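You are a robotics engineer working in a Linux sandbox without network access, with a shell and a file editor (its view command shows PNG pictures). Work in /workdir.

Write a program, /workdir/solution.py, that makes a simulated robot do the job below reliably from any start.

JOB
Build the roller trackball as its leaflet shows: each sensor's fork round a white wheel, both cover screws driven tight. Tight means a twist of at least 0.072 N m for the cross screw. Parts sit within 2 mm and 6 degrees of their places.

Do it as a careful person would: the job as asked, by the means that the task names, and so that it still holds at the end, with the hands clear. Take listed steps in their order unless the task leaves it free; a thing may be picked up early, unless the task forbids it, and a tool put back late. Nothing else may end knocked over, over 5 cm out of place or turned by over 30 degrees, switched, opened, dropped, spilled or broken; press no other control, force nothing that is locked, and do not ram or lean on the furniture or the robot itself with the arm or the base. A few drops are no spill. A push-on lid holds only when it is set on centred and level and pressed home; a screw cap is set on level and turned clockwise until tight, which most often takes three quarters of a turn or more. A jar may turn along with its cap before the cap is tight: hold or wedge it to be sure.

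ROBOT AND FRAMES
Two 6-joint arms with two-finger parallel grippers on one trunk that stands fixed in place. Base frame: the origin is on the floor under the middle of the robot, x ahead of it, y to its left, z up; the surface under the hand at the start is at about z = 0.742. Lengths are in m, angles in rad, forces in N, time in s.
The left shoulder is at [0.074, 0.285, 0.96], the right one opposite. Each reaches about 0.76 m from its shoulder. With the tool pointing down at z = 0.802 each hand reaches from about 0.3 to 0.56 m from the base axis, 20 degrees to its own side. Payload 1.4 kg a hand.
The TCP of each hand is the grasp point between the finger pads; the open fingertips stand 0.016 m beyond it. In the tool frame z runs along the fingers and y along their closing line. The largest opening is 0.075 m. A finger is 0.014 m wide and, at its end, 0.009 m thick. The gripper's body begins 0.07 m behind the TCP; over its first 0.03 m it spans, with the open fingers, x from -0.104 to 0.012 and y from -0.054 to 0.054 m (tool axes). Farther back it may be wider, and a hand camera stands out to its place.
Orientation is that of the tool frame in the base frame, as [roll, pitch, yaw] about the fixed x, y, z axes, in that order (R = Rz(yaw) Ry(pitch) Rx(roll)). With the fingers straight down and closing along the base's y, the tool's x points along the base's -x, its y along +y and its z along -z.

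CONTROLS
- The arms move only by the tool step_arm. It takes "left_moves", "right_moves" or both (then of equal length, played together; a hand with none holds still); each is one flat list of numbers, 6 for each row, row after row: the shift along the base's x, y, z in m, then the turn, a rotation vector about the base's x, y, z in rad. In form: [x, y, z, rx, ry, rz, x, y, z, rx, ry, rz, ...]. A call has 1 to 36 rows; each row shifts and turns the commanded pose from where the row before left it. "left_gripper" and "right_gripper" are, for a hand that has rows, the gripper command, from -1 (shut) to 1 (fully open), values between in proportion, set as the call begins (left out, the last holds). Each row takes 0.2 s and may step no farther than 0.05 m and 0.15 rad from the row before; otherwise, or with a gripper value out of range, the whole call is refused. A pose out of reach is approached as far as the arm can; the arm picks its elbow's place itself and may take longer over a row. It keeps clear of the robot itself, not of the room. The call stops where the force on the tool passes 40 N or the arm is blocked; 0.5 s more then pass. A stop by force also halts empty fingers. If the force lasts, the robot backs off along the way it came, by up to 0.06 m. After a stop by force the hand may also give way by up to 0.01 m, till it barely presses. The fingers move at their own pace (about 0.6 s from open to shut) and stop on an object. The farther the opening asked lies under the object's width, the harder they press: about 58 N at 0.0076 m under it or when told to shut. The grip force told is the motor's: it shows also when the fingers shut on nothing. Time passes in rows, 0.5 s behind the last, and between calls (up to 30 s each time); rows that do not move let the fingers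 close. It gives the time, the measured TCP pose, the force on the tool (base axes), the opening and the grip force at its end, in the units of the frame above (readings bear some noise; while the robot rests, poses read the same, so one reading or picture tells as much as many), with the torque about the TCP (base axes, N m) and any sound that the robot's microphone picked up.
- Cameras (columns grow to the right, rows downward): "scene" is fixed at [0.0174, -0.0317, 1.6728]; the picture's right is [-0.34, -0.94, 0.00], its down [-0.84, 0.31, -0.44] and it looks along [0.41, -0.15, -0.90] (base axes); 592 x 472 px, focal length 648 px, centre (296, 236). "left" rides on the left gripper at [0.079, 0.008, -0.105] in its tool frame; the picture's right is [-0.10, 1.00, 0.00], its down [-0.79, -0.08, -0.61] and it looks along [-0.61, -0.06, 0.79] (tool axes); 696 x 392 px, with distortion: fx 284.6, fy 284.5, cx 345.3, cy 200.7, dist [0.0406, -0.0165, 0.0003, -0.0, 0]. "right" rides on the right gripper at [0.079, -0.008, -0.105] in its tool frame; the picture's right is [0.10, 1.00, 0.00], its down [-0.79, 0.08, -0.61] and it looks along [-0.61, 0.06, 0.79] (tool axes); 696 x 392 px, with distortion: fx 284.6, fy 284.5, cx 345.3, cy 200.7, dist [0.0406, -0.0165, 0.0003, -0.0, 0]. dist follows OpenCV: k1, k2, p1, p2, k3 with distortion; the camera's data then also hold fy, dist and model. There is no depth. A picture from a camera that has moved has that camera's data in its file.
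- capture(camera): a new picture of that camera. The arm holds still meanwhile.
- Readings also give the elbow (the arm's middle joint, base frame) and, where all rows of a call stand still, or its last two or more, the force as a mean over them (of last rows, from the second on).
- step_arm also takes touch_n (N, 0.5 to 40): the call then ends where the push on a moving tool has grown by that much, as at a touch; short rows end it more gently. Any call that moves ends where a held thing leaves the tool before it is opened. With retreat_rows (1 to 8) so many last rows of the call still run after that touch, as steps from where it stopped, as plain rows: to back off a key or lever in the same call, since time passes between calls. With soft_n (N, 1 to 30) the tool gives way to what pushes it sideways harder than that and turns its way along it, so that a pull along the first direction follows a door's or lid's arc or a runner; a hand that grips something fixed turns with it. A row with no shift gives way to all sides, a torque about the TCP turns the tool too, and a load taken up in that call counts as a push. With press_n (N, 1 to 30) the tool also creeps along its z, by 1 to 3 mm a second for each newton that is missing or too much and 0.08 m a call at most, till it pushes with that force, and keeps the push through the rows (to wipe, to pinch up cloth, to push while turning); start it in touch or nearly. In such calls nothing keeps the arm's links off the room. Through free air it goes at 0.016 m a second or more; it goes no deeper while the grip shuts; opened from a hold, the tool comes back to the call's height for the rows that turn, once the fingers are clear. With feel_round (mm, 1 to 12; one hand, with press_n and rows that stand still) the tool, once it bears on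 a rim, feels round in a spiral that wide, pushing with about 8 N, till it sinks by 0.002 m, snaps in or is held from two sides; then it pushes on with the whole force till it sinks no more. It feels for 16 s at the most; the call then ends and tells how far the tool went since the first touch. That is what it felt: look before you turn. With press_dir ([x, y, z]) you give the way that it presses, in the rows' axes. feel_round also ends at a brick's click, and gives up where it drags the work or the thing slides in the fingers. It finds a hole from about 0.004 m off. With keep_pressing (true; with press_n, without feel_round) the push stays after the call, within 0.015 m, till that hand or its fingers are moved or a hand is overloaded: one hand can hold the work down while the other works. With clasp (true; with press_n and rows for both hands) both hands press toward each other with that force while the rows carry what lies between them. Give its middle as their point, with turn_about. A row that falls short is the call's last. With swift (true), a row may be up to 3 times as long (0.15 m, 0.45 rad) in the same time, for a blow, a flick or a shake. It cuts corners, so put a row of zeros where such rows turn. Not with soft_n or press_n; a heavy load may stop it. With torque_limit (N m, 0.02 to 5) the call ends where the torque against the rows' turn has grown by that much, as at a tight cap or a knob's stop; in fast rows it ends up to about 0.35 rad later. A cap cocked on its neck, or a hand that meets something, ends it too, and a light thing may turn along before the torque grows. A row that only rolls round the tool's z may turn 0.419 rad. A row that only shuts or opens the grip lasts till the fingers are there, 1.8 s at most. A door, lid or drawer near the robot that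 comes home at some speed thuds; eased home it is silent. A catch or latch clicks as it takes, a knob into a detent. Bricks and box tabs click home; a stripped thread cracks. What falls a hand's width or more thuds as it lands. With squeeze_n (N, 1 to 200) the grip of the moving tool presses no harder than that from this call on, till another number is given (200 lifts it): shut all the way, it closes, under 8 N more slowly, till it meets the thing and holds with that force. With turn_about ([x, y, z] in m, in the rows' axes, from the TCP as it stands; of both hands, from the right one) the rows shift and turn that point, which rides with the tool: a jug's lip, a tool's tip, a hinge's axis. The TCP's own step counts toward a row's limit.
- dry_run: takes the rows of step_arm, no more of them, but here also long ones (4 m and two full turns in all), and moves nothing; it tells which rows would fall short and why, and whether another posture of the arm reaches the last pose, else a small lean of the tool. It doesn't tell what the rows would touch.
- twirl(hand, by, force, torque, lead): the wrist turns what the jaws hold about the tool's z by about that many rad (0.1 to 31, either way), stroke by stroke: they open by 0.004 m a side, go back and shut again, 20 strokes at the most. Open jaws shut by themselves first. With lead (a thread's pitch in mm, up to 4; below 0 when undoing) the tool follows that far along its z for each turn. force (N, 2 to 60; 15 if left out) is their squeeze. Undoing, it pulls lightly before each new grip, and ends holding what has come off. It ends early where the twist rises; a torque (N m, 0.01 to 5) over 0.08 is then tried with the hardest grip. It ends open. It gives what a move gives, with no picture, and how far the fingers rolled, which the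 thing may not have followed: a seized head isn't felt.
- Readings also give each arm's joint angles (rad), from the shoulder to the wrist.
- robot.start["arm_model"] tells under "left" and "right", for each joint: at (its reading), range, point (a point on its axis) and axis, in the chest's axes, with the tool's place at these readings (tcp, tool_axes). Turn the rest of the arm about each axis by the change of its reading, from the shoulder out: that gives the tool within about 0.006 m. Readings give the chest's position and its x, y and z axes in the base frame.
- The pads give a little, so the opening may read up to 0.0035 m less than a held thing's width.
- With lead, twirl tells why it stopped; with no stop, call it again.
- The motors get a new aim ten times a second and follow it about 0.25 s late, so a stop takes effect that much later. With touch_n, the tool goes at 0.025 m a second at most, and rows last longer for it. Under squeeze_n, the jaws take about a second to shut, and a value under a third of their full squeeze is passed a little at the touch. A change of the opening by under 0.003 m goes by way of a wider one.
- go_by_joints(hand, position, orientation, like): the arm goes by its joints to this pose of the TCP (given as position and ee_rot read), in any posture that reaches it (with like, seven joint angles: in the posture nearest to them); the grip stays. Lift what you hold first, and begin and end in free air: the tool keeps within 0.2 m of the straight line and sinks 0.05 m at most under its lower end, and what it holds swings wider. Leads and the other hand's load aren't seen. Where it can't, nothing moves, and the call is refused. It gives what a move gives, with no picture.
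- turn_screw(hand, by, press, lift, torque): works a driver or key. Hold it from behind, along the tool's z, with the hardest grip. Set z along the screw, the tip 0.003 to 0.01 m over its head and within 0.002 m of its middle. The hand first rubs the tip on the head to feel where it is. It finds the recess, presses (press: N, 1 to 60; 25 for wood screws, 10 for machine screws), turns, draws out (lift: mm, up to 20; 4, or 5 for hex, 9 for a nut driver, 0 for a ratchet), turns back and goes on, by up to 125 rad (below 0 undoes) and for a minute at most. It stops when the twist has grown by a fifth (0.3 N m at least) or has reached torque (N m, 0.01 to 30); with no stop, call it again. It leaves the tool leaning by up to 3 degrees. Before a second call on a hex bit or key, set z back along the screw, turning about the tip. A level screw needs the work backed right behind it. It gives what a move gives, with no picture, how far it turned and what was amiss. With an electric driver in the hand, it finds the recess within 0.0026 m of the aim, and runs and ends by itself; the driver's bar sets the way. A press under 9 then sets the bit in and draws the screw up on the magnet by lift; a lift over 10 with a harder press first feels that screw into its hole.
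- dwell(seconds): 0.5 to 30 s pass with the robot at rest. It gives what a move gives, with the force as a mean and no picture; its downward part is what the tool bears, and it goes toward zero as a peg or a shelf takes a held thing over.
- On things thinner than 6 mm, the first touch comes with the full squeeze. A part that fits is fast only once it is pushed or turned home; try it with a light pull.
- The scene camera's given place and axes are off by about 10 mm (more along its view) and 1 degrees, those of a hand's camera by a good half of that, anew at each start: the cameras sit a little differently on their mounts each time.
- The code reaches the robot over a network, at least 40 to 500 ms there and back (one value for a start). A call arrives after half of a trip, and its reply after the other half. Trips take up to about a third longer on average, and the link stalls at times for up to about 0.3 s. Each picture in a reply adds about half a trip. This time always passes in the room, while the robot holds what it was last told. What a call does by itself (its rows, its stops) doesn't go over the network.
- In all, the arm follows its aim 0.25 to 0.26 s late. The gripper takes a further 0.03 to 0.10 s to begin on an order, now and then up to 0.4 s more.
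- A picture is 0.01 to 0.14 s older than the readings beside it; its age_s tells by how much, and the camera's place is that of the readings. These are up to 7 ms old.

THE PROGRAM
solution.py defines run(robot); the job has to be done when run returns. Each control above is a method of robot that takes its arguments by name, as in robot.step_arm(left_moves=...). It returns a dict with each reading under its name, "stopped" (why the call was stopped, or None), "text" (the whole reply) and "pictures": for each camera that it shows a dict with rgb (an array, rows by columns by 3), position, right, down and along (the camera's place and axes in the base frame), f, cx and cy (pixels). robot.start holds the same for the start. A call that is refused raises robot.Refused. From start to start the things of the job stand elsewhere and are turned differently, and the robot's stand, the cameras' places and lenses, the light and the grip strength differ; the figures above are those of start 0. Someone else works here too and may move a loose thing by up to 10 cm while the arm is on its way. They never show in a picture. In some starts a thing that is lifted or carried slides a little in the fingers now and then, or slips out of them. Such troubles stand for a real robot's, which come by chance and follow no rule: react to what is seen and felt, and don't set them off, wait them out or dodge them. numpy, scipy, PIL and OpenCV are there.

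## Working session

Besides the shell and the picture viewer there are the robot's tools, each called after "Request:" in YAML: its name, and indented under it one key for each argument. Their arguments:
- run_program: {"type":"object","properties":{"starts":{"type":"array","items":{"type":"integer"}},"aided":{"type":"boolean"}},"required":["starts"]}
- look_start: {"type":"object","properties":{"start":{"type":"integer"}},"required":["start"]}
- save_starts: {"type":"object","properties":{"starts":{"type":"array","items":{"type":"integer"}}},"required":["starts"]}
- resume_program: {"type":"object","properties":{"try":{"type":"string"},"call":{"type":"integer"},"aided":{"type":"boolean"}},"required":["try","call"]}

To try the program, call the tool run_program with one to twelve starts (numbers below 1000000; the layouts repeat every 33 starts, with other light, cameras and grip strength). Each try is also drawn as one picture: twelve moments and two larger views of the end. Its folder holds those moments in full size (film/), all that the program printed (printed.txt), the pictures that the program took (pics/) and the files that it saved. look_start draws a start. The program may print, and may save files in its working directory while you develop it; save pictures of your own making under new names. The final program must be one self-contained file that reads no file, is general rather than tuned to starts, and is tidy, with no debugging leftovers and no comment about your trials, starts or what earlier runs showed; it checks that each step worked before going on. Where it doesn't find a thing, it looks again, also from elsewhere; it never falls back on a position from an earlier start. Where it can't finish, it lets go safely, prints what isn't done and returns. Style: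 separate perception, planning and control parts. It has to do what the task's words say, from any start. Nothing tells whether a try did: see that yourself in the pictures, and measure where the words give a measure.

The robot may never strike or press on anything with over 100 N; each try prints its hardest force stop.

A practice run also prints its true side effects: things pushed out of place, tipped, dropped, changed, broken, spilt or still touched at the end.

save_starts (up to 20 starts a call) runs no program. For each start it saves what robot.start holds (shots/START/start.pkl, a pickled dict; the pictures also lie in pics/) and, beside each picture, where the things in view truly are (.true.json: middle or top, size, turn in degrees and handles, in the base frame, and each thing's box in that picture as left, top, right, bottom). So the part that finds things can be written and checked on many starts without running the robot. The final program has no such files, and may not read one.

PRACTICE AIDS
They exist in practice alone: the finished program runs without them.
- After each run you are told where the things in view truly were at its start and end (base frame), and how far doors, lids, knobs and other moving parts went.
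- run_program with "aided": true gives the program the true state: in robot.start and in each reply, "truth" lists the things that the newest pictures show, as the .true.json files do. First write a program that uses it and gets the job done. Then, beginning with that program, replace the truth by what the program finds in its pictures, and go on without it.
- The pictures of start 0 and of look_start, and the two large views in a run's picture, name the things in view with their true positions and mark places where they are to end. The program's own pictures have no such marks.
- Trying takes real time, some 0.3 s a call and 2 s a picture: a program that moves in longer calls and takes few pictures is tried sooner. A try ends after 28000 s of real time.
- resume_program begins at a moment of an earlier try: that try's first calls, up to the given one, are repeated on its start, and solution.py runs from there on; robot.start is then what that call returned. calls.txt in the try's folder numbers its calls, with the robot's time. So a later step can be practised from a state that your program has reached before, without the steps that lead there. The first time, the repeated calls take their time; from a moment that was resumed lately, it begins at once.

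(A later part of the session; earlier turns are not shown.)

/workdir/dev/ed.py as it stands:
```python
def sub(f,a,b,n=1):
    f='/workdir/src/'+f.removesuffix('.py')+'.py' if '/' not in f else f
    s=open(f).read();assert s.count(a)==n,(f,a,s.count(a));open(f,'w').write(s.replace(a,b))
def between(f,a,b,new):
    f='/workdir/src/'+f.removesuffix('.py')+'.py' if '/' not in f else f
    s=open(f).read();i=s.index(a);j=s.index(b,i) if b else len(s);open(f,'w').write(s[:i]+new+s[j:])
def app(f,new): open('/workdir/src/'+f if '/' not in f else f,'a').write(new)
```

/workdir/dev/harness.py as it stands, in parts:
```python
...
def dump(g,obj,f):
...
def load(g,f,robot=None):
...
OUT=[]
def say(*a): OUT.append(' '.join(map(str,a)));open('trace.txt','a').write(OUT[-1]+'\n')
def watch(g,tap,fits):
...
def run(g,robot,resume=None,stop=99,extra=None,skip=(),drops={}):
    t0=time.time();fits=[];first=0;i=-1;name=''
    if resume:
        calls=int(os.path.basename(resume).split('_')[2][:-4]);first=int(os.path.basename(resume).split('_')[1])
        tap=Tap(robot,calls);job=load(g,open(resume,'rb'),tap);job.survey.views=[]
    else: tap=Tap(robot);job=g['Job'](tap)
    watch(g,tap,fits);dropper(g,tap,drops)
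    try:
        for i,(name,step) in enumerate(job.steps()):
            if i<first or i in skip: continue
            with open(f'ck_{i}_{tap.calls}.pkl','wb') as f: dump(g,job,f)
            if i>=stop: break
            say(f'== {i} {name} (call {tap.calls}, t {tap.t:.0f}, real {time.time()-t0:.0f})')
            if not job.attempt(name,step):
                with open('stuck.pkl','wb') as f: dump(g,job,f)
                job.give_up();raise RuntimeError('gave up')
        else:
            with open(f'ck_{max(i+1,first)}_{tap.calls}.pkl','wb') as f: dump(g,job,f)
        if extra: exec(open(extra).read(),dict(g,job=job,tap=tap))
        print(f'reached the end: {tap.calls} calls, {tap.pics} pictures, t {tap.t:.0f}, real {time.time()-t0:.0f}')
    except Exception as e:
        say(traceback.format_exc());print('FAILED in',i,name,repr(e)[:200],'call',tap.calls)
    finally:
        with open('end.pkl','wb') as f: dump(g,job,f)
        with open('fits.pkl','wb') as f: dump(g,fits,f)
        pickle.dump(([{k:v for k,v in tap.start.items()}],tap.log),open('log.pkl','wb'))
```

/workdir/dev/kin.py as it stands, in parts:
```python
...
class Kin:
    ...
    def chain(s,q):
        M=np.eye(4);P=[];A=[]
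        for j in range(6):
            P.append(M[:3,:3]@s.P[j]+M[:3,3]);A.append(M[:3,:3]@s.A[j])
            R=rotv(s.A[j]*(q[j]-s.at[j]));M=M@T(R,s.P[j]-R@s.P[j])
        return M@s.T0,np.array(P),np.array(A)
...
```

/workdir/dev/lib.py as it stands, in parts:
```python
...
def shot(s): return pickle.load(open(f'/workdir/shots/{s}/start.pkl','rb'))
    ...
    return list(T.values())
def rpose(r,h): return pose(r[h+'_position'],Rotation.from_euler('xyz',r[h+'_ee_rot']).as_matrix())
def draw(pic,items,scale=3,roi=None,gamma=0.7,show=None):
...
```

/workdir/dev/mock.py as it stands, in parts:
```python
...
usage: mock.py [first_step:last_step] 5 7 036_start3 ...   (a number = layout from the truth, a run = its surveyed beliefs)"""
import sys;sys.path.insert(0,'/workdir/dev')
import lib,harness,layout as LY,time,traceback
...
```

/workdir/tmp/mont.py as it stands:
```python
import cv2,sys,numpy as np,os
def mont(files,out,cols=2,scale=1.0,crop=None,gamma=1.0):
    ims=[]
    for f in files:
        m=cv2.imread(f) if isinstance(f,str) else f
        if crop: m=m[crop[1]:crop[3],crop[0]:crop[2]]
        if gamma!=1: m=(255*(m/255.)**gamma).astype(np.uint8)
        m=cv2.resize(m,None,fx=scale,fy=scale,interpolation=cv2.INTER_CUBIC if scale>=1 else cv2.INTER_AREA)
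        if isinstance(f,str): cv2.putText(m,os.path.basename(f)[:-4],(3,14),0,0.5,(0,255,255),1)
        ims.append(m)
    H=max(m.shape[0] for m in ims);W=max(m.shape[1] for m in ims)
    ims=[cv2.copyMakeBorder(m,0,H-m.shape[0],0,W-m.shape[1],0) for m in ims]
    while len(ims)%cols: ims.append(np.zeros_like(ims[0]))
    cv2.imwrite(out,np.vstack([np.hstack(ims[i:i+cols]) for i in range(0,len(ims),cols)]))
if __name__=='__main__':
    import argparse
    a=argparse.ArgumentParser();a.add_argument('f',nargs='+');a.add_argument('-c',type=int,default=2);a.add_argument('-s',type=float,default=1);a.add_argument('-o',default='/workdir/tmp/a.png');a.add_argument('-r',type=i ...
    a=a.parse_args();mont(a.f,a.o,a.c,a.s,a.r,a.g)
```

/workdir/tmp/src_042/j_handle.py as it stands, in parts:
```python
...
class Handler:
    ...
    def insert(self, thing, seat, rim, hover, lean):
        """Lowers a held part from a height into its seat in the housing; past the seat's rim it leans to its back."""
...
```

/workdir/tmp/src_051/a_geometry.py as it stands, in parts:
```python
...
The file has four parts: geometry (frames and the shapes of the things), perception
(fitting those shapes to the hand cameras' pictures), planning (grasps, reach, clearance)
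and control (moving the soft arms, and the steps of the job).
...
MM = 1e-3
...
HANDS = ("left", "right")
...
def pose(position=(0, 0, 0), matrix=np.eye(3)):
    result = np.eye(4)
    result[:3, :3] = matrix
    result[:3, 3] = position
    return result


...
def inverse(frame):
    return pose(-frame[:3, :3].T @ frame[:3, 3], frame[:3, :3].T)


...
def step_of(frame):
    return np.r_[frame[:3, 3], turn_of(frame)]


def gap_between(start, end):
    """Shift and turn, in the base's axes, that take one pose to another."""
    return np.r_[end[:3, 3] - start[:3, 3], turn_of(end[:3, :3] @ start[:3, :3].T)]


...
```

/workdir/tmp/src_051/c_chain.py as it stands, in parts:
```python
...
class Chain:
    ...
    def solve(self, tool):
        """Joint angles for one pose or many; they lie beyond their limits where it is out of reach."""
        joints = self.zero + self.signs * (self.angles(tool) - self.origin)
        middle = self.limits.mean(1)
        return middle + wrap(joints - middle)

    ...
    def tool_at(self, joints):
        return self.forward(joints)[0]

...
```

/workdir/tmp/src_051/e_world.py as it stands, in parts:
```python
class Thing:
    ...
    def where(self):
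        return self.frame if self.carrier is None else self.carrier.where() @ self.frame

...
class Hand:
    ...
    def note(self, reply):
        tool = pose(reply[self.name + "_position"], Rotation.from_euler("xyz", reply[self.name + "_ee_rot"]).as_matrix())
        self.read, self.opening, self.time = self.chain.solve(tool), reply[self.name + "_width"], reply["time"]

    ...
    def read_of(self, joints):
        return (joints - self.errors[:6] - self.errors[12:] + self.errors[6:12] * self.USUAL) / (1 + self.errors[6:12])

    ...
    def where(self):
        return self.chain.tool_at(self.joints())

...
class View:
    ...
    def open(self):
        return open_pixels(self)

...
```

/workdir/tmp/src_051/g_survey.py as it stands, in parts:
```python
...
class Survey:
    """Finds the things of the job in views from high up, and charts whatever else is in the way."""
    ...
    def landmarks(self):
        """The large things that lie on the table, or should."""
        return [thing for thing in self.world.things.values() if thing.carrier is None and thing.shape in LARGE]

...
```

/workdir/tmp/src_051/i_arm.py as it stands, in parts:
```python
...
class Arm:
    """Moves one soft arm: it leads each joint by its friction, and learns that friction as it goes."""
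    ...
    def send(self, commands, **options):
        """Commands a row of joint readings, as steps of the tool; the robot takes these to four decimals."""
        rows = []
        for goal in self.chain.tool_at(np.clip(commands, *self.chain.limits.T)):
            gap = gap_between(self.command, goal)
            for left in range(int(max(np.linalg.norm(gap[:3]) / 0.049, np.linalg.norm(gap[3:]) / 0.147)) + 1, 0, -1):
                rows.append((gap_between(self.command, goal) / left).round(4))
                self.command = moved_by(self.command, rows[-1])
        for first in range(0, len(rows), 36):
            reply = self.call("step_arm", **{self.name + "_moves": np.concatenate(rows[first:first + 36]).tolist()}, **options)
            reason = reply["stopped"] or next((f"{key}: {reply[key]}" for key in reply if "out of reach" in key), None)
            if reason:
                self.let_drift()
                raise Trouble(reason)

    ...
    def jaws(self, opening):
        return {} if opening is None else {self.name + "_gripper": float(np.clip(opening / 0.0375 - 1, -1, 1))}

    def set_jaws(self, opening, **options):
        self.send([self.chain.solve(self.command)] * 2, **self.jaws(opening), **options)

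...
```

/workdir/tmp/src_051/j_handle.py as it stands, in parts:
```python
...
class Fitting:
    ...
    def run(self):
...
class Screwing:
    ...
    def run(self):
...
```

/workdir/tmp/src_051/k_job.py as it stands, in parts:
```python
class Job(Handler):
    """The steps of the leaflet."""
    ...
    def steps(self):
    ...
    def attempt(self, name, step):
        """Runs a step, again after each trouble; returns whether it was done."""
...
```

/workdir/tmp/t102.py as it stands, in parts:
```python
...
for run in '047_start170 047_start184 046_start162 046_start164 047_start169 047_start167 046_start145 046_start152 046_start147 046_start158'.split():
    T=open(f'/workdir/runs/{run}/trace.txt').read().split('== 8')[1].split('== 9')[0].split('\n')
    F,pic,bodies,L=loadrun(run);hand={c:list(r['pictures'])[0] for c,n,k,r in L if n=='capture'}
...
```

```bash
cd /workdir; cat > dev/replay.py <<'P'
"""Replays the pictures of a pure run through the program (ideal arm between the pictures). usage: replay.py run last_call"""
import sys,os,json,glob;sys.path.insert(0,'/workdir/dev')
import lib,harness,time
from lib import *
g=vars(lib);run,last=sys.argv[1],int(sys.argv[2]);D=f'/workdir/runs/{run}';num=int(run.split('start')[1])
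kinds=[l.split()[3] for l in open(D+'/calls.txt') if l[0].isdigit()]
pics=sorted(glob.glob(D+'/pics/*.png'));pics=[f for f in pics if not f.split('/')[-1].startswith('000')]
caps=dict(zip([i for i,k in enumerate(kinds) if k=='capture'],pics))
def cam(d): return pose(d['position'],np.array([d['right'],d['down'],d['along']]).T)
class Robot:
    class Refused(Exception): pass
    def __init__(s): s.start=shot(num);s.at=0;s.w={n:.075 for n in HANDS};s.mount={n:inverse(pose(s.start[n+'_position'],Rotation.from_euler('xyz',s.start[n+'_ee_rot']).as_matrix()))@cam(s.start['pictures'][n]) for n in HANDS}
    def bind(s,job): s.job=job;s.read={n:a.hand.read for n,a in job.arms.items()}
    def reply(s):
        r=dict(stopped=None,time=0,text='')
        for n,a in s.job.arms.items():
            T=a.chain.tool_at(s.read[n]);r[n+'_position']=T[:3,3];r[n+'_ee_rot']=Rotation.from_matrix(T[:3,:3]).as_euler('xyz');r[n+'_width']=s.w[n]
        return r
    def step_arm(s,**k):
        for n,a in s.job.arms.items():
            if n+'_moves' in k and getattr(a,'aim',None) is not None: s.read[n]=a.aim;a.aim=None
            if n+'_gripper' in k: s.w[n]=.0375*(k[n+'_gripper']+1)
        return s.reply()
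    def dry_run(s,**k):
        i=s.at
        while i<len(kinds) and kinds[i] not in('dry_run','capture'): i+=1
        if kinds[i]=='capture': return dict(text='ok')
        s.at=i+1;return dict(text='ok' if kinds[i+1]=='step_arm' else 'row fall short (x')
    def go_by_joints(s,**k): return s.reply()
    def capture(s,camera):
        i=min(j for j in caps if j>=s.at);s.at=i+1;f=caps[i];tap.calls=int(f.split('/')[-1][:3])-1
        if tap.calls>=last or camera not in f: raise RuntimeError(f'end at {f} wanted {camera}')
        d=json.load(open(f[:-3]+'json'));d['rgb']=cv2.imread(f)[...,::-1];a=s.job.arms[camera]
        T=cam(d)@inverse(s.mount[camera]);T[:3,:3]=Rotation.from_matrix(T[:3,:3]).as_matrix();e=gap_between(a.chain.tool_at(s.read[camera]),T)
        if np.linalg.norm(e[:3])>8*MM: harness.say('  DIVERGES',g['six'](e))
        s.read[camera]=a.chain.solve(T);r=s.reply();a.hand.note(r);return dict(r,pictures={camera:d})
_f=Arm.follow
def follow(s,path,push=0.,opening=None): s.aim=s.hand.read_of(np.array(path[-1]));_f(s,path,push,opening)
Arm.follow=follow
def grasp(s,grip): R.w[s.name]=grip.width-MM;s.set_jaws(None);return True
Arm.grasp=grasp
R=Robot();W=f'/workdir/runs/r{run}';os.makedirs(W,exist_ok=True);os.chdir(W);open('trace.txt','w')
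tap=harness.Tap(R);job=Job(tap);R.bind(job);fits=[];harness.watch(g,tap,fits)
_t=Survey.take_in
def take_in(s,views):
    _t(s,views);harness.say('SURVEY',*[f"{t.name} {'lost' if t.lost else g['six'](step_of(t.where()))}" for t in s.landmarks()]);harness.dump(g,job,open(f'ck_s_{tap.calls}.pkl','wb'))
Survey.take_in=take_in
try:
    for i,(n,step) in enumerate(job.steps()):
        harness.dump(g,job,open(f'ck_{i}_{tap.calls}.pkl','wb'));harness.say('==',i,n)
        if not job.attempt(n,step): break
except RuntimeError as e: print(e)
harness.dump(g,job,open('end.pkl','wb'));harness.dump(g,fits,open('fits.pkl','wb'));pickle.dump(([tap.start],tap.log),open('log.pkl','wb'))
P
cat dev/lib.py | head -20; (timeout 400 python dev/replay.py 051_start296 500 > tmp/r296.txt 2>&1 &) ; timeout 300 python dev/replay.py 051_start282 190 2>&1 | tail -8; grep -v " move" runs/r051_start282/trace.txt | cut -c1-250 | tail -90
```

```text
import sys,glob,pickle,json,os
sys.path.insert(0,'/workdir/tmp')
from mont import mont
for _f in sorted(glob.glob('/workdir/src/[a-y]_*.py')): exec(compile(open(_f).read(),_f,'exec'))
np.set_printoptions(precision=2,suppress=True,linewidth=200)
def shot(s): return pickle.load(open(f'/workdir/shots/{s}/start.pkl','rb'))
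def truths(s):
    T={}
    for c in ('scene','left','right'):
        for t in json.load(open(f'/workdir/shots/{s}/pics/000_{c}.true.json'))['things']: T[(t['name'],tuple(t['centre']))]=t
    return list(T.values())
def rpose(r,h): return pose(r[h+'_position'],Rotation.from_euler('xyz',r[h+'_ee_rot']).as_matrix())
def draw(pic,items,scale=3,roi=None,gamma=0.7,show=None):
    im=(255*np.clip(pic.rgb[:,:,::-1],0,1)**gamma).astype(np.uint8)
    E=[Edges(pic,s,f,[(a,b) for a,b,*_ in items if b is not f],u[0] if u else f[:3,2]) for s,f,*u in items[:show]]
    if roi is None:
        px=E[0].pixels;roi=[*np.maximum(px.min(0)-8,0).astype(int),*(px.max(0)+8).astype(int)]
    im=cv2.resize(im[roi[1]:roi[3],roi[0]:roi[2]],None,fx=scale,fy=scale,interpolation=cv2.INTER_CUBIC)
    for e in E:
        if len(e.index)==0: continue
end at /workdir/runs/051_start282/pics/061_left.png wanted right
== 0 find the parts
  #6 obs housing ok 0.68 n1299 [-0.2 0.0 -8.3 0.8 -1.0 -0.1]
  #10 obs housing ok 0.63 n1055 [-8.1 -1.4 4.4 -0.0 0.9 0.1]
  #10 obs cover ok 0.69 n516 [-0.0 0.0 -0.1 0.1 -0.0 -0.0]
  #13 obs cover ok 0.72 n256 [-0.2 -1.9 0.3 -0.2 0.1 0.0]
  #20 obs housing ok 0.64 n1249 [-2.5 -1.7 2.0 0.1 0.3 0.0]
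  #20 obs cover ok 0.79 n531 [0.8 -0.4 -1.2 0.1 -0.2 -0.0]
  #24 obs housing FAIL 0.51 n811 [0.2 -0.7 0.5 -0.1 0.0 0.0]
  #24 obs cover ok 0.78 n455 [-0.0 0.6 -0.6 0.2 -0.1 -0.1]
  #30 obs housing ok 0.72 n972 [2.5 -1.0 1.6 0.3 -0.1 0.1]
  #30 obs cover ok 0.77 n516 [0.4 -0.2 -1.1 0.0 -0.3 0.1]
  #33 obs housing ok 0.72 n1257 [-1.8 1.3 -0.2 0.2 0.1 0.0]
  #33 obs cover ok 0.74 n556 [0.1 -0.2 -0.1 -0.0 0.0 0.0]
  #33 obs rest ok 0.69 n949 [0.1 0.1 0.3 0.0 0.0 -0.0]
  #37 obs cover ok 0.84 n216 [0.1 -2.6 0.6 -0.3 0.0 0.0]
  #37 obs rest ok 0.69 n1114 [0.5 -0.2 -0.2 0.0 -0.0 -0.0]
  #30 obs screwdriver ok 0.51 n171 [0.1 -0.0 -0.6 0.0 -0.1 0.0]
SURVEY housing [305.1 -22.4 742.2 -0.0 -0.1 -111.8] cover [369.4 -171.9 741.8 -0.0 0.1 97.1] rest [531.8 26.7 742.0 -0.0 0.0 -86.5] screwdriver [349.5 121.6 755.8 0.2 3.8 -7.4]
  #44 obs rest ok 0.58 n544 [-1.1 -3.0 -0.2 -0.5 0.1 -0.2]
  #44 identify [564.4 -46.1 772. ] ball x1 1.17 - e1.13 [560.3 -50.1 774.6 0.3 0.8 -0.1]
  #44 obs ball ok 1.10 n40 [-0.0 -0.0 0.0 -0.2 0.2 0.8]
  DIVERGES [71.4 132.7 2.4 0.5 -19.9 -0.1]
  #48 obs rest ok 0.72 n382 [0.9 -2.3 -3.4 -0.5 -0.1 0.1]
  #48 identify [ 428.4 -331.3  764. ] sensor 1 x1 0.06 L e0.00 [448.8 -318.9 742.0 -0.0 -0.0 -16.0] | 0.04 L e0.00 [451.7 -341.7 742.0 0.0 -0.0 -106.0]
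  DIVERGES [-69.9 -133.0 -0.1 -0.4 19.5 -0.3]
  #52 obs cover ok 0.65 n229 [-0.2 4.1 -1.4 0.6 -0.0 0.1]
  #52 identify [ 522.3 -200.9  764. ] sensor 1 x1 0.65 L e0.83 [524.8 -198.0 741.3 -0.8 0.4 151.4] | 0.64 L e0.57 [523.5 -198.7 741.7 -0.8 2.0 134.5]
  DIVERGES [-96.4 -257.7 -19.1 8.6 -4.2 -141.4]
  #59 obs housing FAIL 0.51 n843 [0.0 -5.7 1.0 -0.9 -0.1 0.0]
  #59 obs cover FAIL 0.31 n147 [3.5 4.5 -0.3 0.8 -0.4 -0.1]
  #59 identify [453.1 211.7 764. ] sensor 1 x1 0.00 L e0.00 [433.7 164.7 742.0 -0.0 0.0 0.0] | 0.00 L e0.00 [432.6 164.6 742.0 0.0 0.0 20.0]
```

```bash
cd /workdir; pkill -f replay.py; python - <<'P'
import sys;sys.path.insert(0,'/workdir/dev')
from ed import *
sub('/workdir/dev/replay.py',"        i=min(j for j in caps if j>=s.at);s.at=i+1;f=caps[i];","""        def off(j):
            e=gap_between(s.job.arms[camera].chain.tool_at(s.read[camera])@s.mount[camera],cam(json.load(open(caps[j][:-3]+'json'))));return np.linalg.norm(e[:3])+.1*np.linalg.norm(e[3:])+(camera not in caps[j])
        i=min(sorted(caps)[:3],key=lambda j:off(j)+.004*sorted(caps).index(j));s.at=max(s.at,i+1);f=caps.pop(i);""")
P
(timeout 400 python dev/replay.py 051_start296 500 > tmp/r296.txt 2>&1 &) ; timeout 300 python dev/replay.py 051_start282 190 2>&1 | tail -8; grep -v " move" runs/r051_start282/trace.txt | cut -c1-250 | sed -n '/#44 identify/,$p' | head -90
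```

```text
#85 place the housing: the housing is not where it was expected
#125 place the housing: cannot find the housing
end at /workdir/runs/051_start282/pics/130_left.png wanted right
  #44 identify [564.4 -46.1 772. ] ball x1 1.17 - e1.13 [560.3 -50.1 774.6 0.3 0.8 -0.1]
  #44 obs ball ok 1.10 n40 [-0.0 -0.0 0.0 -0.2 0.2 0.8]
  #52 obs cover ok 0.65 n229 [-0.1 6.0 -2.4 1.0 -0.1 0.1]
  #52 identify [ 428.4 -331.3  764. ] sensor 1 x1 0.98 L e0.92 [426.7 -329.8 742.3 1.7 -0.3 -177.6] | 0.96 L e0.89 [426.7 -329.4 741.8 1.5 1.4 -177.4]
  #52 obs sensor 1 ok 0.80 n134 [0.0 -0.2 -0.3 -0.1 0.0 0.1]
  #48 obs rest ok 0.73 n373 [-0.7 1.9 1.9 0.2 0.1 -0.0]
  #48 identify [ 524.9 -200.   764. ] sensor 2 x1 1.06 L e0.90 [524.4 -199.9 741.5 -2.1 0.4 152.7] | 1.04 L e0.91 [524.2 -200.2 741.4 -2.2 0.1 149.9]
  #48 obs sensor 2 ok 0.82 n138 [0.9 0.5 -0.1 -0.0 0.0 -1.9]
== 1 place the housing
  take housing left tool z [-0.06, -0.16, -0.98] x [0.37, 0.91, -0.17]
  #59 obs cover ok 0.70 n348 [3.3 4.5 -0.1 0.9 -0.2 -0.1]
  #59 obs housing ok 0.56 n906 [0.9 -0.4 -0.2 -0.0 -0.1 0.1]
  #61 obs housing ok 0.49 n751 [0.5 -1.4 -0.4 -0.2 0.0 -0.1]
  #63 jaws None -> 4.7 NoneN
  #75 held housing 0.52 n708 | 0.52 n708 -> [-0.6 -0.0 -0.6 0.0 -0.2 0.0]
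  DIVERGES [5.0 -6.6 6.5 -1.6 -1.1 0.0]
  #79 obs cover ok 0.73 n244 [-1.4 -0.4 3.0 -0.1 0.5 0.1]
  #79 obs screwdriver ok 0.67 n138 [-0.5 0.6 -0.1 0.0 0.4 -0.3]
  #79 held housing 0.13 n179 | 0.19 n259 -> [1.0 0.1 6.0 -0.3 -0.3 0.1]
  #82 jaws 0.0137 -> 13.7 NoneN
  DIVERGES [3.4 -7.6 3.8 -1.6 -0.9 0.2]
  #85 obs cover ok 0.63 n361 [0.3 0.5 -1.3 0.0 -0.1 -0.1]
  #85 obs rest ok 0.74 n437 [0.0 -0.2 0.4 0.2 0.0 0.1]
  #85 obs screwdriver ok 0.70 n143 [0.5 0.4 -0.2 0.0 -0.1 -0.2]
  #85 obs housing FAIL 0.28 n440 [9.2 -9.4 8.6 -2.0 -1.0 1.7]
  #85 obs housing FAIL 0.03 n49 [-2.6 0.8 -0.0 -0.0 -0.0 0.2]
!! #85 place the housing: the housing is not where it was expected
   in place_housing > lay_down > locate
  #95 obs housing FAIL 0.40 n133 [10.7 0.8 3.2 0.1 -1.0 0.1]
  #95 obs cover ok 0.68 n446 [0.4 -0.4 0.9 -0.2 0.0 0.3]
  #95 obs screwdriver ok 0.71 n165 [0.4 0.3 -1.4 -0.1 -0.2 -0.1]
  #98 obs housing FAIL 0.29 n501 [12.4 -0.1 2.5 0.1 -1.0 -0.1]
  #98 obs cover ok 0.67 n471 [-1.4 -1.5 0.6 -0.2 0.1 -0.2]
  #98 obs screwdriver ok 0.66 n227 [1.2 0.5 -0.2 0.0 -0.1 -0.3]
  #101 obs housing FAIL 0.12 n226 [3.3 -1.7 -0.4 -0.1 -0.2 -1.3]
  #101 obs cover ok 0.72 n420 [-0.7 -0.9 0.6 -0.1 0.0 -0.1]
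  #101 obs rest ok 0.67 n650 [-0.7 -0.6 0.2 0.0 -0.0 0.2]
  #101 obs screwdriver ok 0.55 n124 [0.8 0.6 -1.0 -0.1 -0.1 -0.2]
  #105 obs housing FAIL 0.34 n256 [11.3 -5.1 2.0 -0.0 -0.8 -0.3]
  #105 obs rest ok 0.58 n577 [-1.0 1.5 2.2 0.2 0.2 -0.1]
  #105 obs screwdriver ok 0.57 n171 [0.2 0.4 0.3 0.0 0.1 -0.1]
  #108 obs housing FAIL 0.28 n448 [9.3 -3.0 1.1 0.1 -0.5 0.8]
  #108 obs cover ok 0.76 n503 [0.9 0.3 -0.5 0.1 -0.1 0.2]
  #108 obs rest ok 0.56 n525 [-0.1 0.0 0.4 -0.0 0.1 -0.0]
  #108 obs screwdriver ok 0.67 n190 [-0.5 0.0 0.8 0.1 0.1 0.0]
  #111 obs housing FAIL 0.27 n473 [9.9 -5.6 0.8 -0.1 -0.4 -0.8]
  #111 obs cover ok 0.71 n454 [0.5 0.6 0.1 0.1 -0.0 0.0]
  #111 obs rest ok 0.74 n436 [0.0 0.0 0.4 0.0 0.0 -0.0]
  #111 obs screwdriver ok 0.59 n103 [-0.2 -0.0 0.2 0.0 0.0 -0.0]
  #119 obs housing FAIL 0.46 n837 [10.5 -6.1 7.7 -0.7 -1.3 0.9]
  #119 obs cover ok 0.59 n343 [2.7 -1.2 -2.1 -0.2 -0.3 -0.1]
  #119 obs screwdriver ok 0.83 n267 [1.2 1.7 1.4 0.2 -0.4 -0.5]
  #122 obs housing FAIL 0.20 n315 [9.1 -3.0 3.7 -0.2 -0.8 -0.3]
  #122 obs rest ok 0.72 n582 [1.4 -0.6 0.5 -0.0 -0.1 -0.1]
  #122 obs screwdriver ok 0.80 n257 [0.6 0.4 -0.4 -0.0 -0.1 -0.2]
  #125 obs housing FAIL 0.00 n0 [0.0 0.0 0.0 0.0 0.0 0.0]
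  #125 obs rest ok 0.72 n752 [2.1 1.1 1.6 0.1 -0.3 0.1]
  #95 obs housing FAIL 0.37 n117 [9.7 -1.0 2.3 0.0 -0.9 0.6]
  #98 obs housing FAIL 0.29 n515 [11.1 -1.0 2.7 0.1 -1.1 0.0]
  #101 obs housing FAIL 0.25 n458 [10.4 0.9 3.2 0.2 -1.1 -0.9]
  #105 obs housing FAIL 0.35 n263 [11.4 -4.7 2.4 0.0 -0.9 -0.0]
  #108 obs housing FAIL 0.30 n477 [10.4 -4.1 1.2 -0.1 -0.7 0.6]
  #111 obs housing FAIL 0.27 n466 [9.5 -4.2 1.9 -0.0 -0.6 -0.9]
  #119 obs housing FAIL 0.31 n553 [7.6 -3.3 5.6 -0.4 -0.9 -0.6]
  #122 obs housing FAIL 0.32 n504 [8.1 -3.9 5.2 -0.4 -1.0 -0.5]
  #125 obs housing FAIL 0.00 n0 [0.0 0.0 0.0 0.0 0.0 0.0]
SURVEY housing lost cover [368.9 -171.4 741.7 0.1 0.1 96.9] rest [531.4 27.0 742.2 -0.1 0.1 -86.6] screwdriver [351.2 125.4 754.0 0.3 3.7 -8.7]
!! #125 place the housing: cannot find the housing
   in recover > find_parts
```

```bash
cd /workdir; sed -n '/^class Survey/,/def chart/p' src/g_survey.py; sed -n '/def set_down/,/def sensitivity/p' src/e_world.py
```

```text
class Survey:
    """Finds the things of the job in views from high up, and charts whatever else is in the way."""

    PROPOSED = np.diag(np.square([5 * MM, 5 * MM, 1 * MM, 0.2 * DEG, 0.5 * DEG, 4 * DEG]))
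    LEVEL = np.array([2 * MM, 2 * MM, 2 * MM, 2 * DEG, 2 * DEG, 5 * DEG])
    LEANING = np.array([4 * MM, 4 * MM, 5 * MM, 10 * DEG, 10 * DEG, 5 * DEG])

    def __init__(self, world):
        self.world, self.views = world, []
        self.heights, self.margins = np.zeros(CHART.size), np.ones(CHART.size)
        self.bare = np.zeros(CHART.size, bool)
        self.wall = -0.44

    def landmarks(self):
        """The large things that lie on the table, or should."""
        return [thing for thing in self.world.things.values() if thing.carrier is None and thing.shape in LARGE]

    def take_in(self, views):
        """Works through a new set of views."""
        self.views = views
        groups = {hand: list(own) for hand, own in itertools.groupby(views, lambda view: view.hand)}
        for hand, own in groups.items():
            if hand.mount_spread is None:
                hand.gain = white_balance(own)
                for view in own:
                    view.picture.rebalance(hand.gain)
                    hand.calibrate(view.picture)
                    del view.open
        unseen = set(self.landmarks())
        for (least, things), (hand, own) in itertools.product(((0.62, self.landmarks()), (0.47, unseen)), groups.items()):
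            if not hand.anchored:
                self.orient(own)
            for view in own if things or not hand.anchored else ():
                self.world.age(view)
                unseen -= {thing for thing in list(things if hand.anchored else self.landmarks()) if self.sight(view, thing, least)}
        for thing in set(self.landmarks()) - unseen:
            thing.lost = False
            if thing.shape is COVER:
                self.find_holes(thing, views)

    def orient(self, views):
        """Takes, as a first guess at an arm's errors, those that make its pictures agree best in colour with the things found."""
        hand, things = views[0].hand, [thing for thing in self.landmarks() if thing in self.world.slots]
        chance, mean, spread = np.random.default_rng(0), hand.errors[:6].copy(), np.diag(Hand.LASTING ** 2)
        for _ in range(10 if things else 0):
            tries = chance.multivariate_normal(mean, spread, 500)
            merits = -0.01 * np.sum((tries / Hand.LASTING) ** 2, axis=1)
            for view in views:
                moves = view.camera() @ np.linalg.inv(hand.chain.tool_at(view.read + tries) @ hand.mount)
                merits += sum(agreement(view, thing.shape, moves @ thing.where()) for thing in things)
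            best = tries[np.argsort(-merits)[:50]]
            mean, spread = best.mean(0), 1.5 * np.cov(best.T)
        hand.errors[:6] = mean

    def find_holes(self, cover, views):
        """Turns the believed cover by a right angle if the views are darker where its holes would then be."""
        around = np.array(list(itertools.product(np.arange(-3, 3.1) * MM, np.arange(-3, 3.1) * MM, [0])))

        def shade(angle):
            holes = apply(cover.where() @ turn(z=angle), np.c_[SCREW_HOLES, (23.1, 23.1)] * MM)
            shades = [view.picture.sample(view.picture.project(apply(inverse(view.camera()), hole + around * scale))[None]).mean(-1)
                      for view in views for hole in holes[view.shows(holes)] for scale in (1, 3)]
            return np.median([near.min() / np.median(wide) for near, wide in zip(shades[::2], shades[1::2])] or [0.7])

        if shade(np.pi / 2) < shade(0):
            self.world.turn_over(cover, np.pi / 2)

    def sight(self, view, thing, least):
        """Looks for a large thing where it is believed to be, then all over the picture."""
        world, known = self.world, thing in self.world.slots
        if known:
            doubt = world.doubt(view, thing)
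            if view.shows(apply(thing.where(), thing.shape.points)).mean() < 0.3 and not thing.lost:
                return False
            if np.diag(doubt)[:2].max() < (9 * MM) ** 2 and world.observe(view, thing, least=least - 0.08):
                return True
        lying = LYING_DRIVER if thing.shape is DRIVER else np.eye(4)
        trials = [Thing(thing.name, thing.shape, frame) for frame in propose_large(view, thing.shape, lying)]
        fits = [world.match(view, trial, world.doubt(view, trial) + self.PROPOSED) for trial in trials]
        if not fits:
            return False
        fit, trial = max(zip(fits, trials), key=lambda entry: entry[0].share * np.sqrt(entry[0].count))
        for _ in range(2):
            if 0.3 < fit.share < 0.7:
                fit = max(fit, world.match(view, trial, world.doubt(view, trial) + 2 * self.PROPOSED, fit.frame, 5), key=lambda fit: fit.count)
        if fit.share < least or fit.count < 130:
            return False
        frame = view.camera() @ fit.frame
        if known and thing.shape is COVER and abs(wrap(yaw_of(frame) - yaw_of(thing.frame))) > 0.8:
            frame = frame @ turn(z=np.pi / 2 * np.round((yaw_of(thing.frame) - yaw_of(frame)) / (np.pi / 2)))
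        step = step_of(inverse(thing.frame) @ frame) if known else None
        if not known or step @ np.linalg.solve(doubt + self.PROPOSED, step) > 25:
            thing.frame = levelled(frame, lying)
            world.set_down(thing, 0.05)
        return world.observe(view, thing, inverse(view.camera()) @ frame, least - 0.08) is not None

    def unexplained(self, view, tint=None):
        """A picture's classes of colour, without the pixels in which known things (or their pieces of a tint) show."""
        return np.where(silhouette(view.picture, self.world.bodies(view), 4, tint), np.uint8(UNSEEN), view.tints)

    def blobs(self, tint, height, areas):
        """Places where the views agree on a blob of one colour that no known thing explains, the surest first."""
        sightings, charts = [], []
        for view in self.views:
            tints = self.unexplained(view, tint)
            sightings += propose_small(view, tints, tint, height, areas)
            charts.append(chart_of(view, tints, height))
        ranked = []
        while sightings:
            gaps = np.linalg.norm(np.array(sightings)[:, None] - sightings, axis=2)
            gaps = gaps[(gaps < 12 * MM).sum(1).argmax()]
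            place = np.median(np.array(sightings)[gaps < 12 * MM], 0)
            open_views = sum(chart[CHART.cells(place)] != UNSEEN for chart in charts)
            ranked.append(((gaps < 12 * MM).sum() / (open_views + 1.5), place))
            sightings = [sighting for sighting, gap in zip(sightings, gaps) if gap > 20 * MM]
        return [place for merit, place in sorted(ranked, key=lambda entry: -entry[0]) if merit > 0.12]

    def recognise(self, views, thing, place, hints):
        """Finds a part near a place in the newest of some close views; returns whether it is not yet sure how it lies."""
        (merit, level, fit), *rivals = self.identify(views, thing, place, hints)
        view, frame = views[-1], views[-1].camera() @ fit.frame
        if merit < 0.74:
            thing.lost = True
            return False
        confirmed = not thing.lost and are_alike(thing.shape, frame, thing.frame)
        if not confirmed:
            thing.frame = levelled(frame, RESTINGS[thing.shape][0][0]) if level else frame
            self.world.set_down(thing, level=level)
        self.world.observe(view, thing, pose(fit.frame[:3, 3], (inverse(view.camera()) @ thing.frame)[:3, :3]) if confirmed else fit.frame, 0.3)
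        return not (confirmed or level or thing.shape is BALL) or any(
            rival > merit - 0.12 and not are_alike(thing.shape, other.frame, fit.frame) for rival, _, other in rivals)

    def identify(self, views, thing, place, hints):
        """The likeliest poses of a part near a place, the best first: merit, whether it lies as usual, and fit in the last view."""
        world, shape, cameras = self.world, thing.shape, np.array([view.camera() for view in views])
        charts = [np.where(silhouette(view.picture, [body for body in world.bodies(view, thing) if body[0] not in LARGE], 1),
                           np.uint8(UNSEEN), view.tints) for view in views]

        def sketch_at(frames, reach):
            """The mean likeness near a pose for each view, and the poses at which it is found."""
            scores, frames = zip(*(likeness(view, tints, shape, inverse(camera) @ frame, reach)
                                   for view, tints, camera, frame in zip(views, charts, cameras, frames)))
            return np.mean(scores), cameras @ frames

        def best_of(tries):
            return max((sketch_at(frames, 4) for frames in tries), key=lambda entry: entry[0])[1]

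        def set_on(floor, frames):
            """The poses moved along their lines of sight until the part's lowest point is at a height."""
            corners = apply(frames, shape.corners)
            sights = corners.mean(1) - cameras[:, :3, 3]
            return np.array([pose(sight * (floor - lowest) / sight[2]) for sight, lowest in zip(sights, corners[..., 2].min(1))]) @ frames

        floor, trials = world.floor_for(thing, place), []
        sketches = [(index > 0, *sketch_at([flat(*place[:2], yaw * DEG, floor) @ lying] * len(views), 70))
                    for index, (lying, yaws) in enumerate(RESTINGS[shape]) for yaw in range(0, yaws, 10)]
        for rare, _, frames in sorted(sketches, key=lambda entry: 0.06 * entry[0] - entry[1]):
            if len(trials) < 7 and all(np.linalg.norm(gap_between(trial[2][0], frames[0])[3:]) > 0.25 for trial in trials):
                floor = world.floor_for(thing, apply(frames[-1], shape.corners).mean(0))
                level = not rare and floor < TABLE + MM
                frames = best_of(set_on(floor + height * MM, frames) for height in ((0,) if level else (0, -5, 5, 10)))
                trials.append((rare, level, best_of(frames @ turn(*frames[0, 2, :3] * yaw * DEG) for yaw in (0, -2, 2, -4, 4))))
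        found = []
        for rare, level, frames in trials + [(False, False, [hint] * len(views)) for hint in hints]:
            merits, fits = zip(*(self.judge(view, tints, Thing(thing.name, shape, frame), level)
                                 for view, tints, frame in zip(views, charts, frames)))
            middles = apply(cameras @ np.array([fit.frame for fit in fits]), shape.corners).mean(1)
            discord = np.clip(np.linalg.norm(middles[0] - middles[-1]) / (80 * MM) - 0.1, 0, 0.2)
            found.append((np.mean(merits) - 0.06 * rare - discord, level, fits[-1]))
        return sorted(found, key=lambda entry: -entry[0])

    def judge(self, view, tints, trial, level):
        """The merit, by colours and edges, of the best fit near a part's pose; and that fit."""
        spread = self.world.doubt(view, trial) + in_own_axes(trial.frame, self.LEVEL if level else self.LEANING)
        fits = [self.world.match(view, trial, spread, inverse(view.camera()) @ trial.frame, reach) for reach in (0, 3)]
        return max(((min(likeness(view, tints, trial.shape, fit.frame)[0] + 0.3 * min(fit.share, 1.1), 0.3 + 1.2 * fit.share), fit)
                    for fit in fits), key=lambda entry: entry[0])

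    def chart(self):
    def set_down(self, thing, slack=5 * MM, level=True):
        """Takes a thing as lying about where it is believed to be, level on the table or in some way on other things."""
        thing.hand_over(None)
        thing.lost = False
        spread = np.hypot(self.LYING if level else self.LEANING, [slack, slack, 0, 0, 0, slack * 10])
        self.enrol(thing, in_own_axes(thing.frame, spread))
        if thing.shape is DRIVER:
            self.loosen(thing, [0, 0, 1.5 * MM, 0, 2 * DEG, 0])
        if thing.shape is BALL:
            self.loosen(thing, [0, 0, 3 * MM, 0, 0, 0])

    def loosen(self, thing, spread):
        slot = self.slots[thing]
        self.covariance[slot, slot] += np.square(spread)

    def turn_over(self, thing, angle):
        """Turns the frame of a thing on the table about its upright axis, and its uncertainty with it."""
        slot, back = self.slots[thing], adjoint(turn(z=-angle))
        thing.frame = thing.frame @ turn(z=angle)
        self.covariance[slot] = back @ self.covariance[slot]
        self.covariance[:, slot] = self.covariance[:, slot] @ back.T

    def age(self, view):
        """The passing part of an arm's errors fades as the arm moves on."""
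        hand, slot = view.hand, self.slots[view.hand][12:]
        keep = np.exp(-np.abs(view.read - hand.last_seen).max() / 0.7 - 0.015)
        hand.last_seen = view.read
        hand.errors[12:] *= keep
        self.covariance[slot] *= keep
        self.covariance[:, slot] *= keep
        self.covariance[slot, slot] += (1 - keep ** 2) * Hand.PASSING ** 2

    def bodies(self, view, without=None):
        """Everything that may hide an edge, in the camera's frame."""
        back = inverse(view.camera())
        bodies = [(thing.shape, back @ thing.where()) for thing in self.present() if without is None or thing.name != without.name]
        other = self.other(view.hand)
        return bodies + [(other.shape(), back @ other.where()), (view.jaws, inverse(view.hand.mount))]

    def sensitivity(self, view, thing):
```

```bash
cd /workdir; python dev/showfit.py r051_start282 housing 79,85,98,108,119 plain; cat tmp/r296.txt; grep -v " move\| obs " runs/r051_start296/trace.txt | cut -c1-200 | tail -42
```

```text
#289 set the ball in: the ball is not where it was expected
end at /workdir/runs/051_start296/pics/290_left.png wanted right
  #175 jaws 0.018600000000000002 -> 18.6 NoneN
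  seats idler roller: 0.85 n176 | 0.88 n186 | 0.61 n76 | 0.66 n80
== 4 fit the sensors
  take sensor 1 right tool z [0.0, -0.0, -1.0] x [-0.29, -0.96, 0.0]
  #193 jaws None -> 15.0 NoneN
  #197 held sensor 1 0.84 n106 | 0.84 n106 -> [-0.4 -0.1 -0.1 0.2 -0.2 -0.3]
  #200 DRY (x
  #201 DRY (x
  DIVERGES [-36.7 -65.6 33.5 -16.4 10.3 30.5]
  #206 held sensor 1 0.74 n95 | 0.75 n102 -> [0.0 0.1 -0.1 -0.1 -0.1 -0.2]
  #207 SIDE sensor 1 ok in tool [-0.0 -0.0 0.1 -0.2 1.0 -0.9] vs housing [-0.1 -0.3 -0.1 -1.0 0.2 0.9]
  #209 held sensor 1 0.74 n101 | 0.74 n102
  #210 SIDE sensor 1 ok in tool [0.0 -0.0 -0.1 -0.0 0.0 -0.2] vs housing [0.0 -0.0 0.1 -0.0 0.0 0.2]
  release sensor 1 at [27.0 44.7 5.1 -0.0 0.0 0.0]
  #214 jaws 0.023 -> 23.0 NoneN
  seats sensor 1: 0.66 n147 | 0.60 n110 | 0.83 n85 | 0.88 n91
  take sensor 2 right tool z [-0.06, -0.16, -0.98] x [-0.33, -0.93, 0.17]
  #229 jaws None -> 8.6 NoneN
  #233 held sensor 2 0.99 n125 | 1.05 n134 -> [0.6 -0.2 0.7 0.4 -0.4 0.1]
  #236 held sensor 2 1.08 n134 | 1.06 n135
  #239 jaws 0.0166 -> 16.6 NoneN
  take sensor 2 right tool z [-0.0, -0.0, -1.0] x [-0.86, 0.51, 0.0]
  #249 jaws None -> 15.0 NoneN
  #256 held sensor 2 1.09 n139 | 1.15 n142 -> [-0.5 -0.0 -0.1 0.4 -0.5 -0.2]
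  #260 DRY (x
  #261 DRY (x
  #265 held sensor 2 0.64 n83 | 0.72 n92 -> [0.1 0.0 0.1 -0.1 -0.4 0.0]
  #266 SIDE sensor 2 ok in tool [0.1 -0.0 -0.2 0.0 0.1 0.6] vs housing [0.0 -0.2 0.2 -0.1 -0.0 -0.6]
  #268 held sensor 2 0.78 n97 | 0.80 n101
  #269 SIDE sensor 2 ok in tool [0.1 0.0 -0.1 -0.0 -0.1 0.1] vs housing [-0.0 -0.1 0.2 0.1 0.0 -0.1]
  release sensor 2 at [-44.8 -27.1 5.1 -0.0 0.0 90.0]
  #274 jaws 0.023 -> 23.0 NoneN
  seats sensor 2: 0.43 n82 | 0.65 n94 | 0.06 n6 | 0.24 n24
  DIVERGES [-61.0 -11.2 -29.1 10.6 -4.5 125.0]
  seats sensor 2: 0.42 n80 | 0.61 n87
== 5 set the ball in
  take ball right tool z [0.28, 0.16, -0.95] x [-0.81, -0.48, -0.32]
  DIVERGES [-268.3 -7.2 -30.6 -25.7 -6.8 121.5]
!! #289 set the ball in: the ball is not where it was expected
   in fit_all > fit_one_of > take > locate
  DIVERGES [-246.9 4.8 -27.6 -39.1 -7.3 119.6]
  #310 identify [552.2 -58.3 762. ] ball x1 0.00 - e0.00 [551.0 -58.2 772.0 -0.0 0.0 0.0] | 0.00 - e0.00 [552.2 -58.3 774.1 -0.7 0.9 0.5]
```

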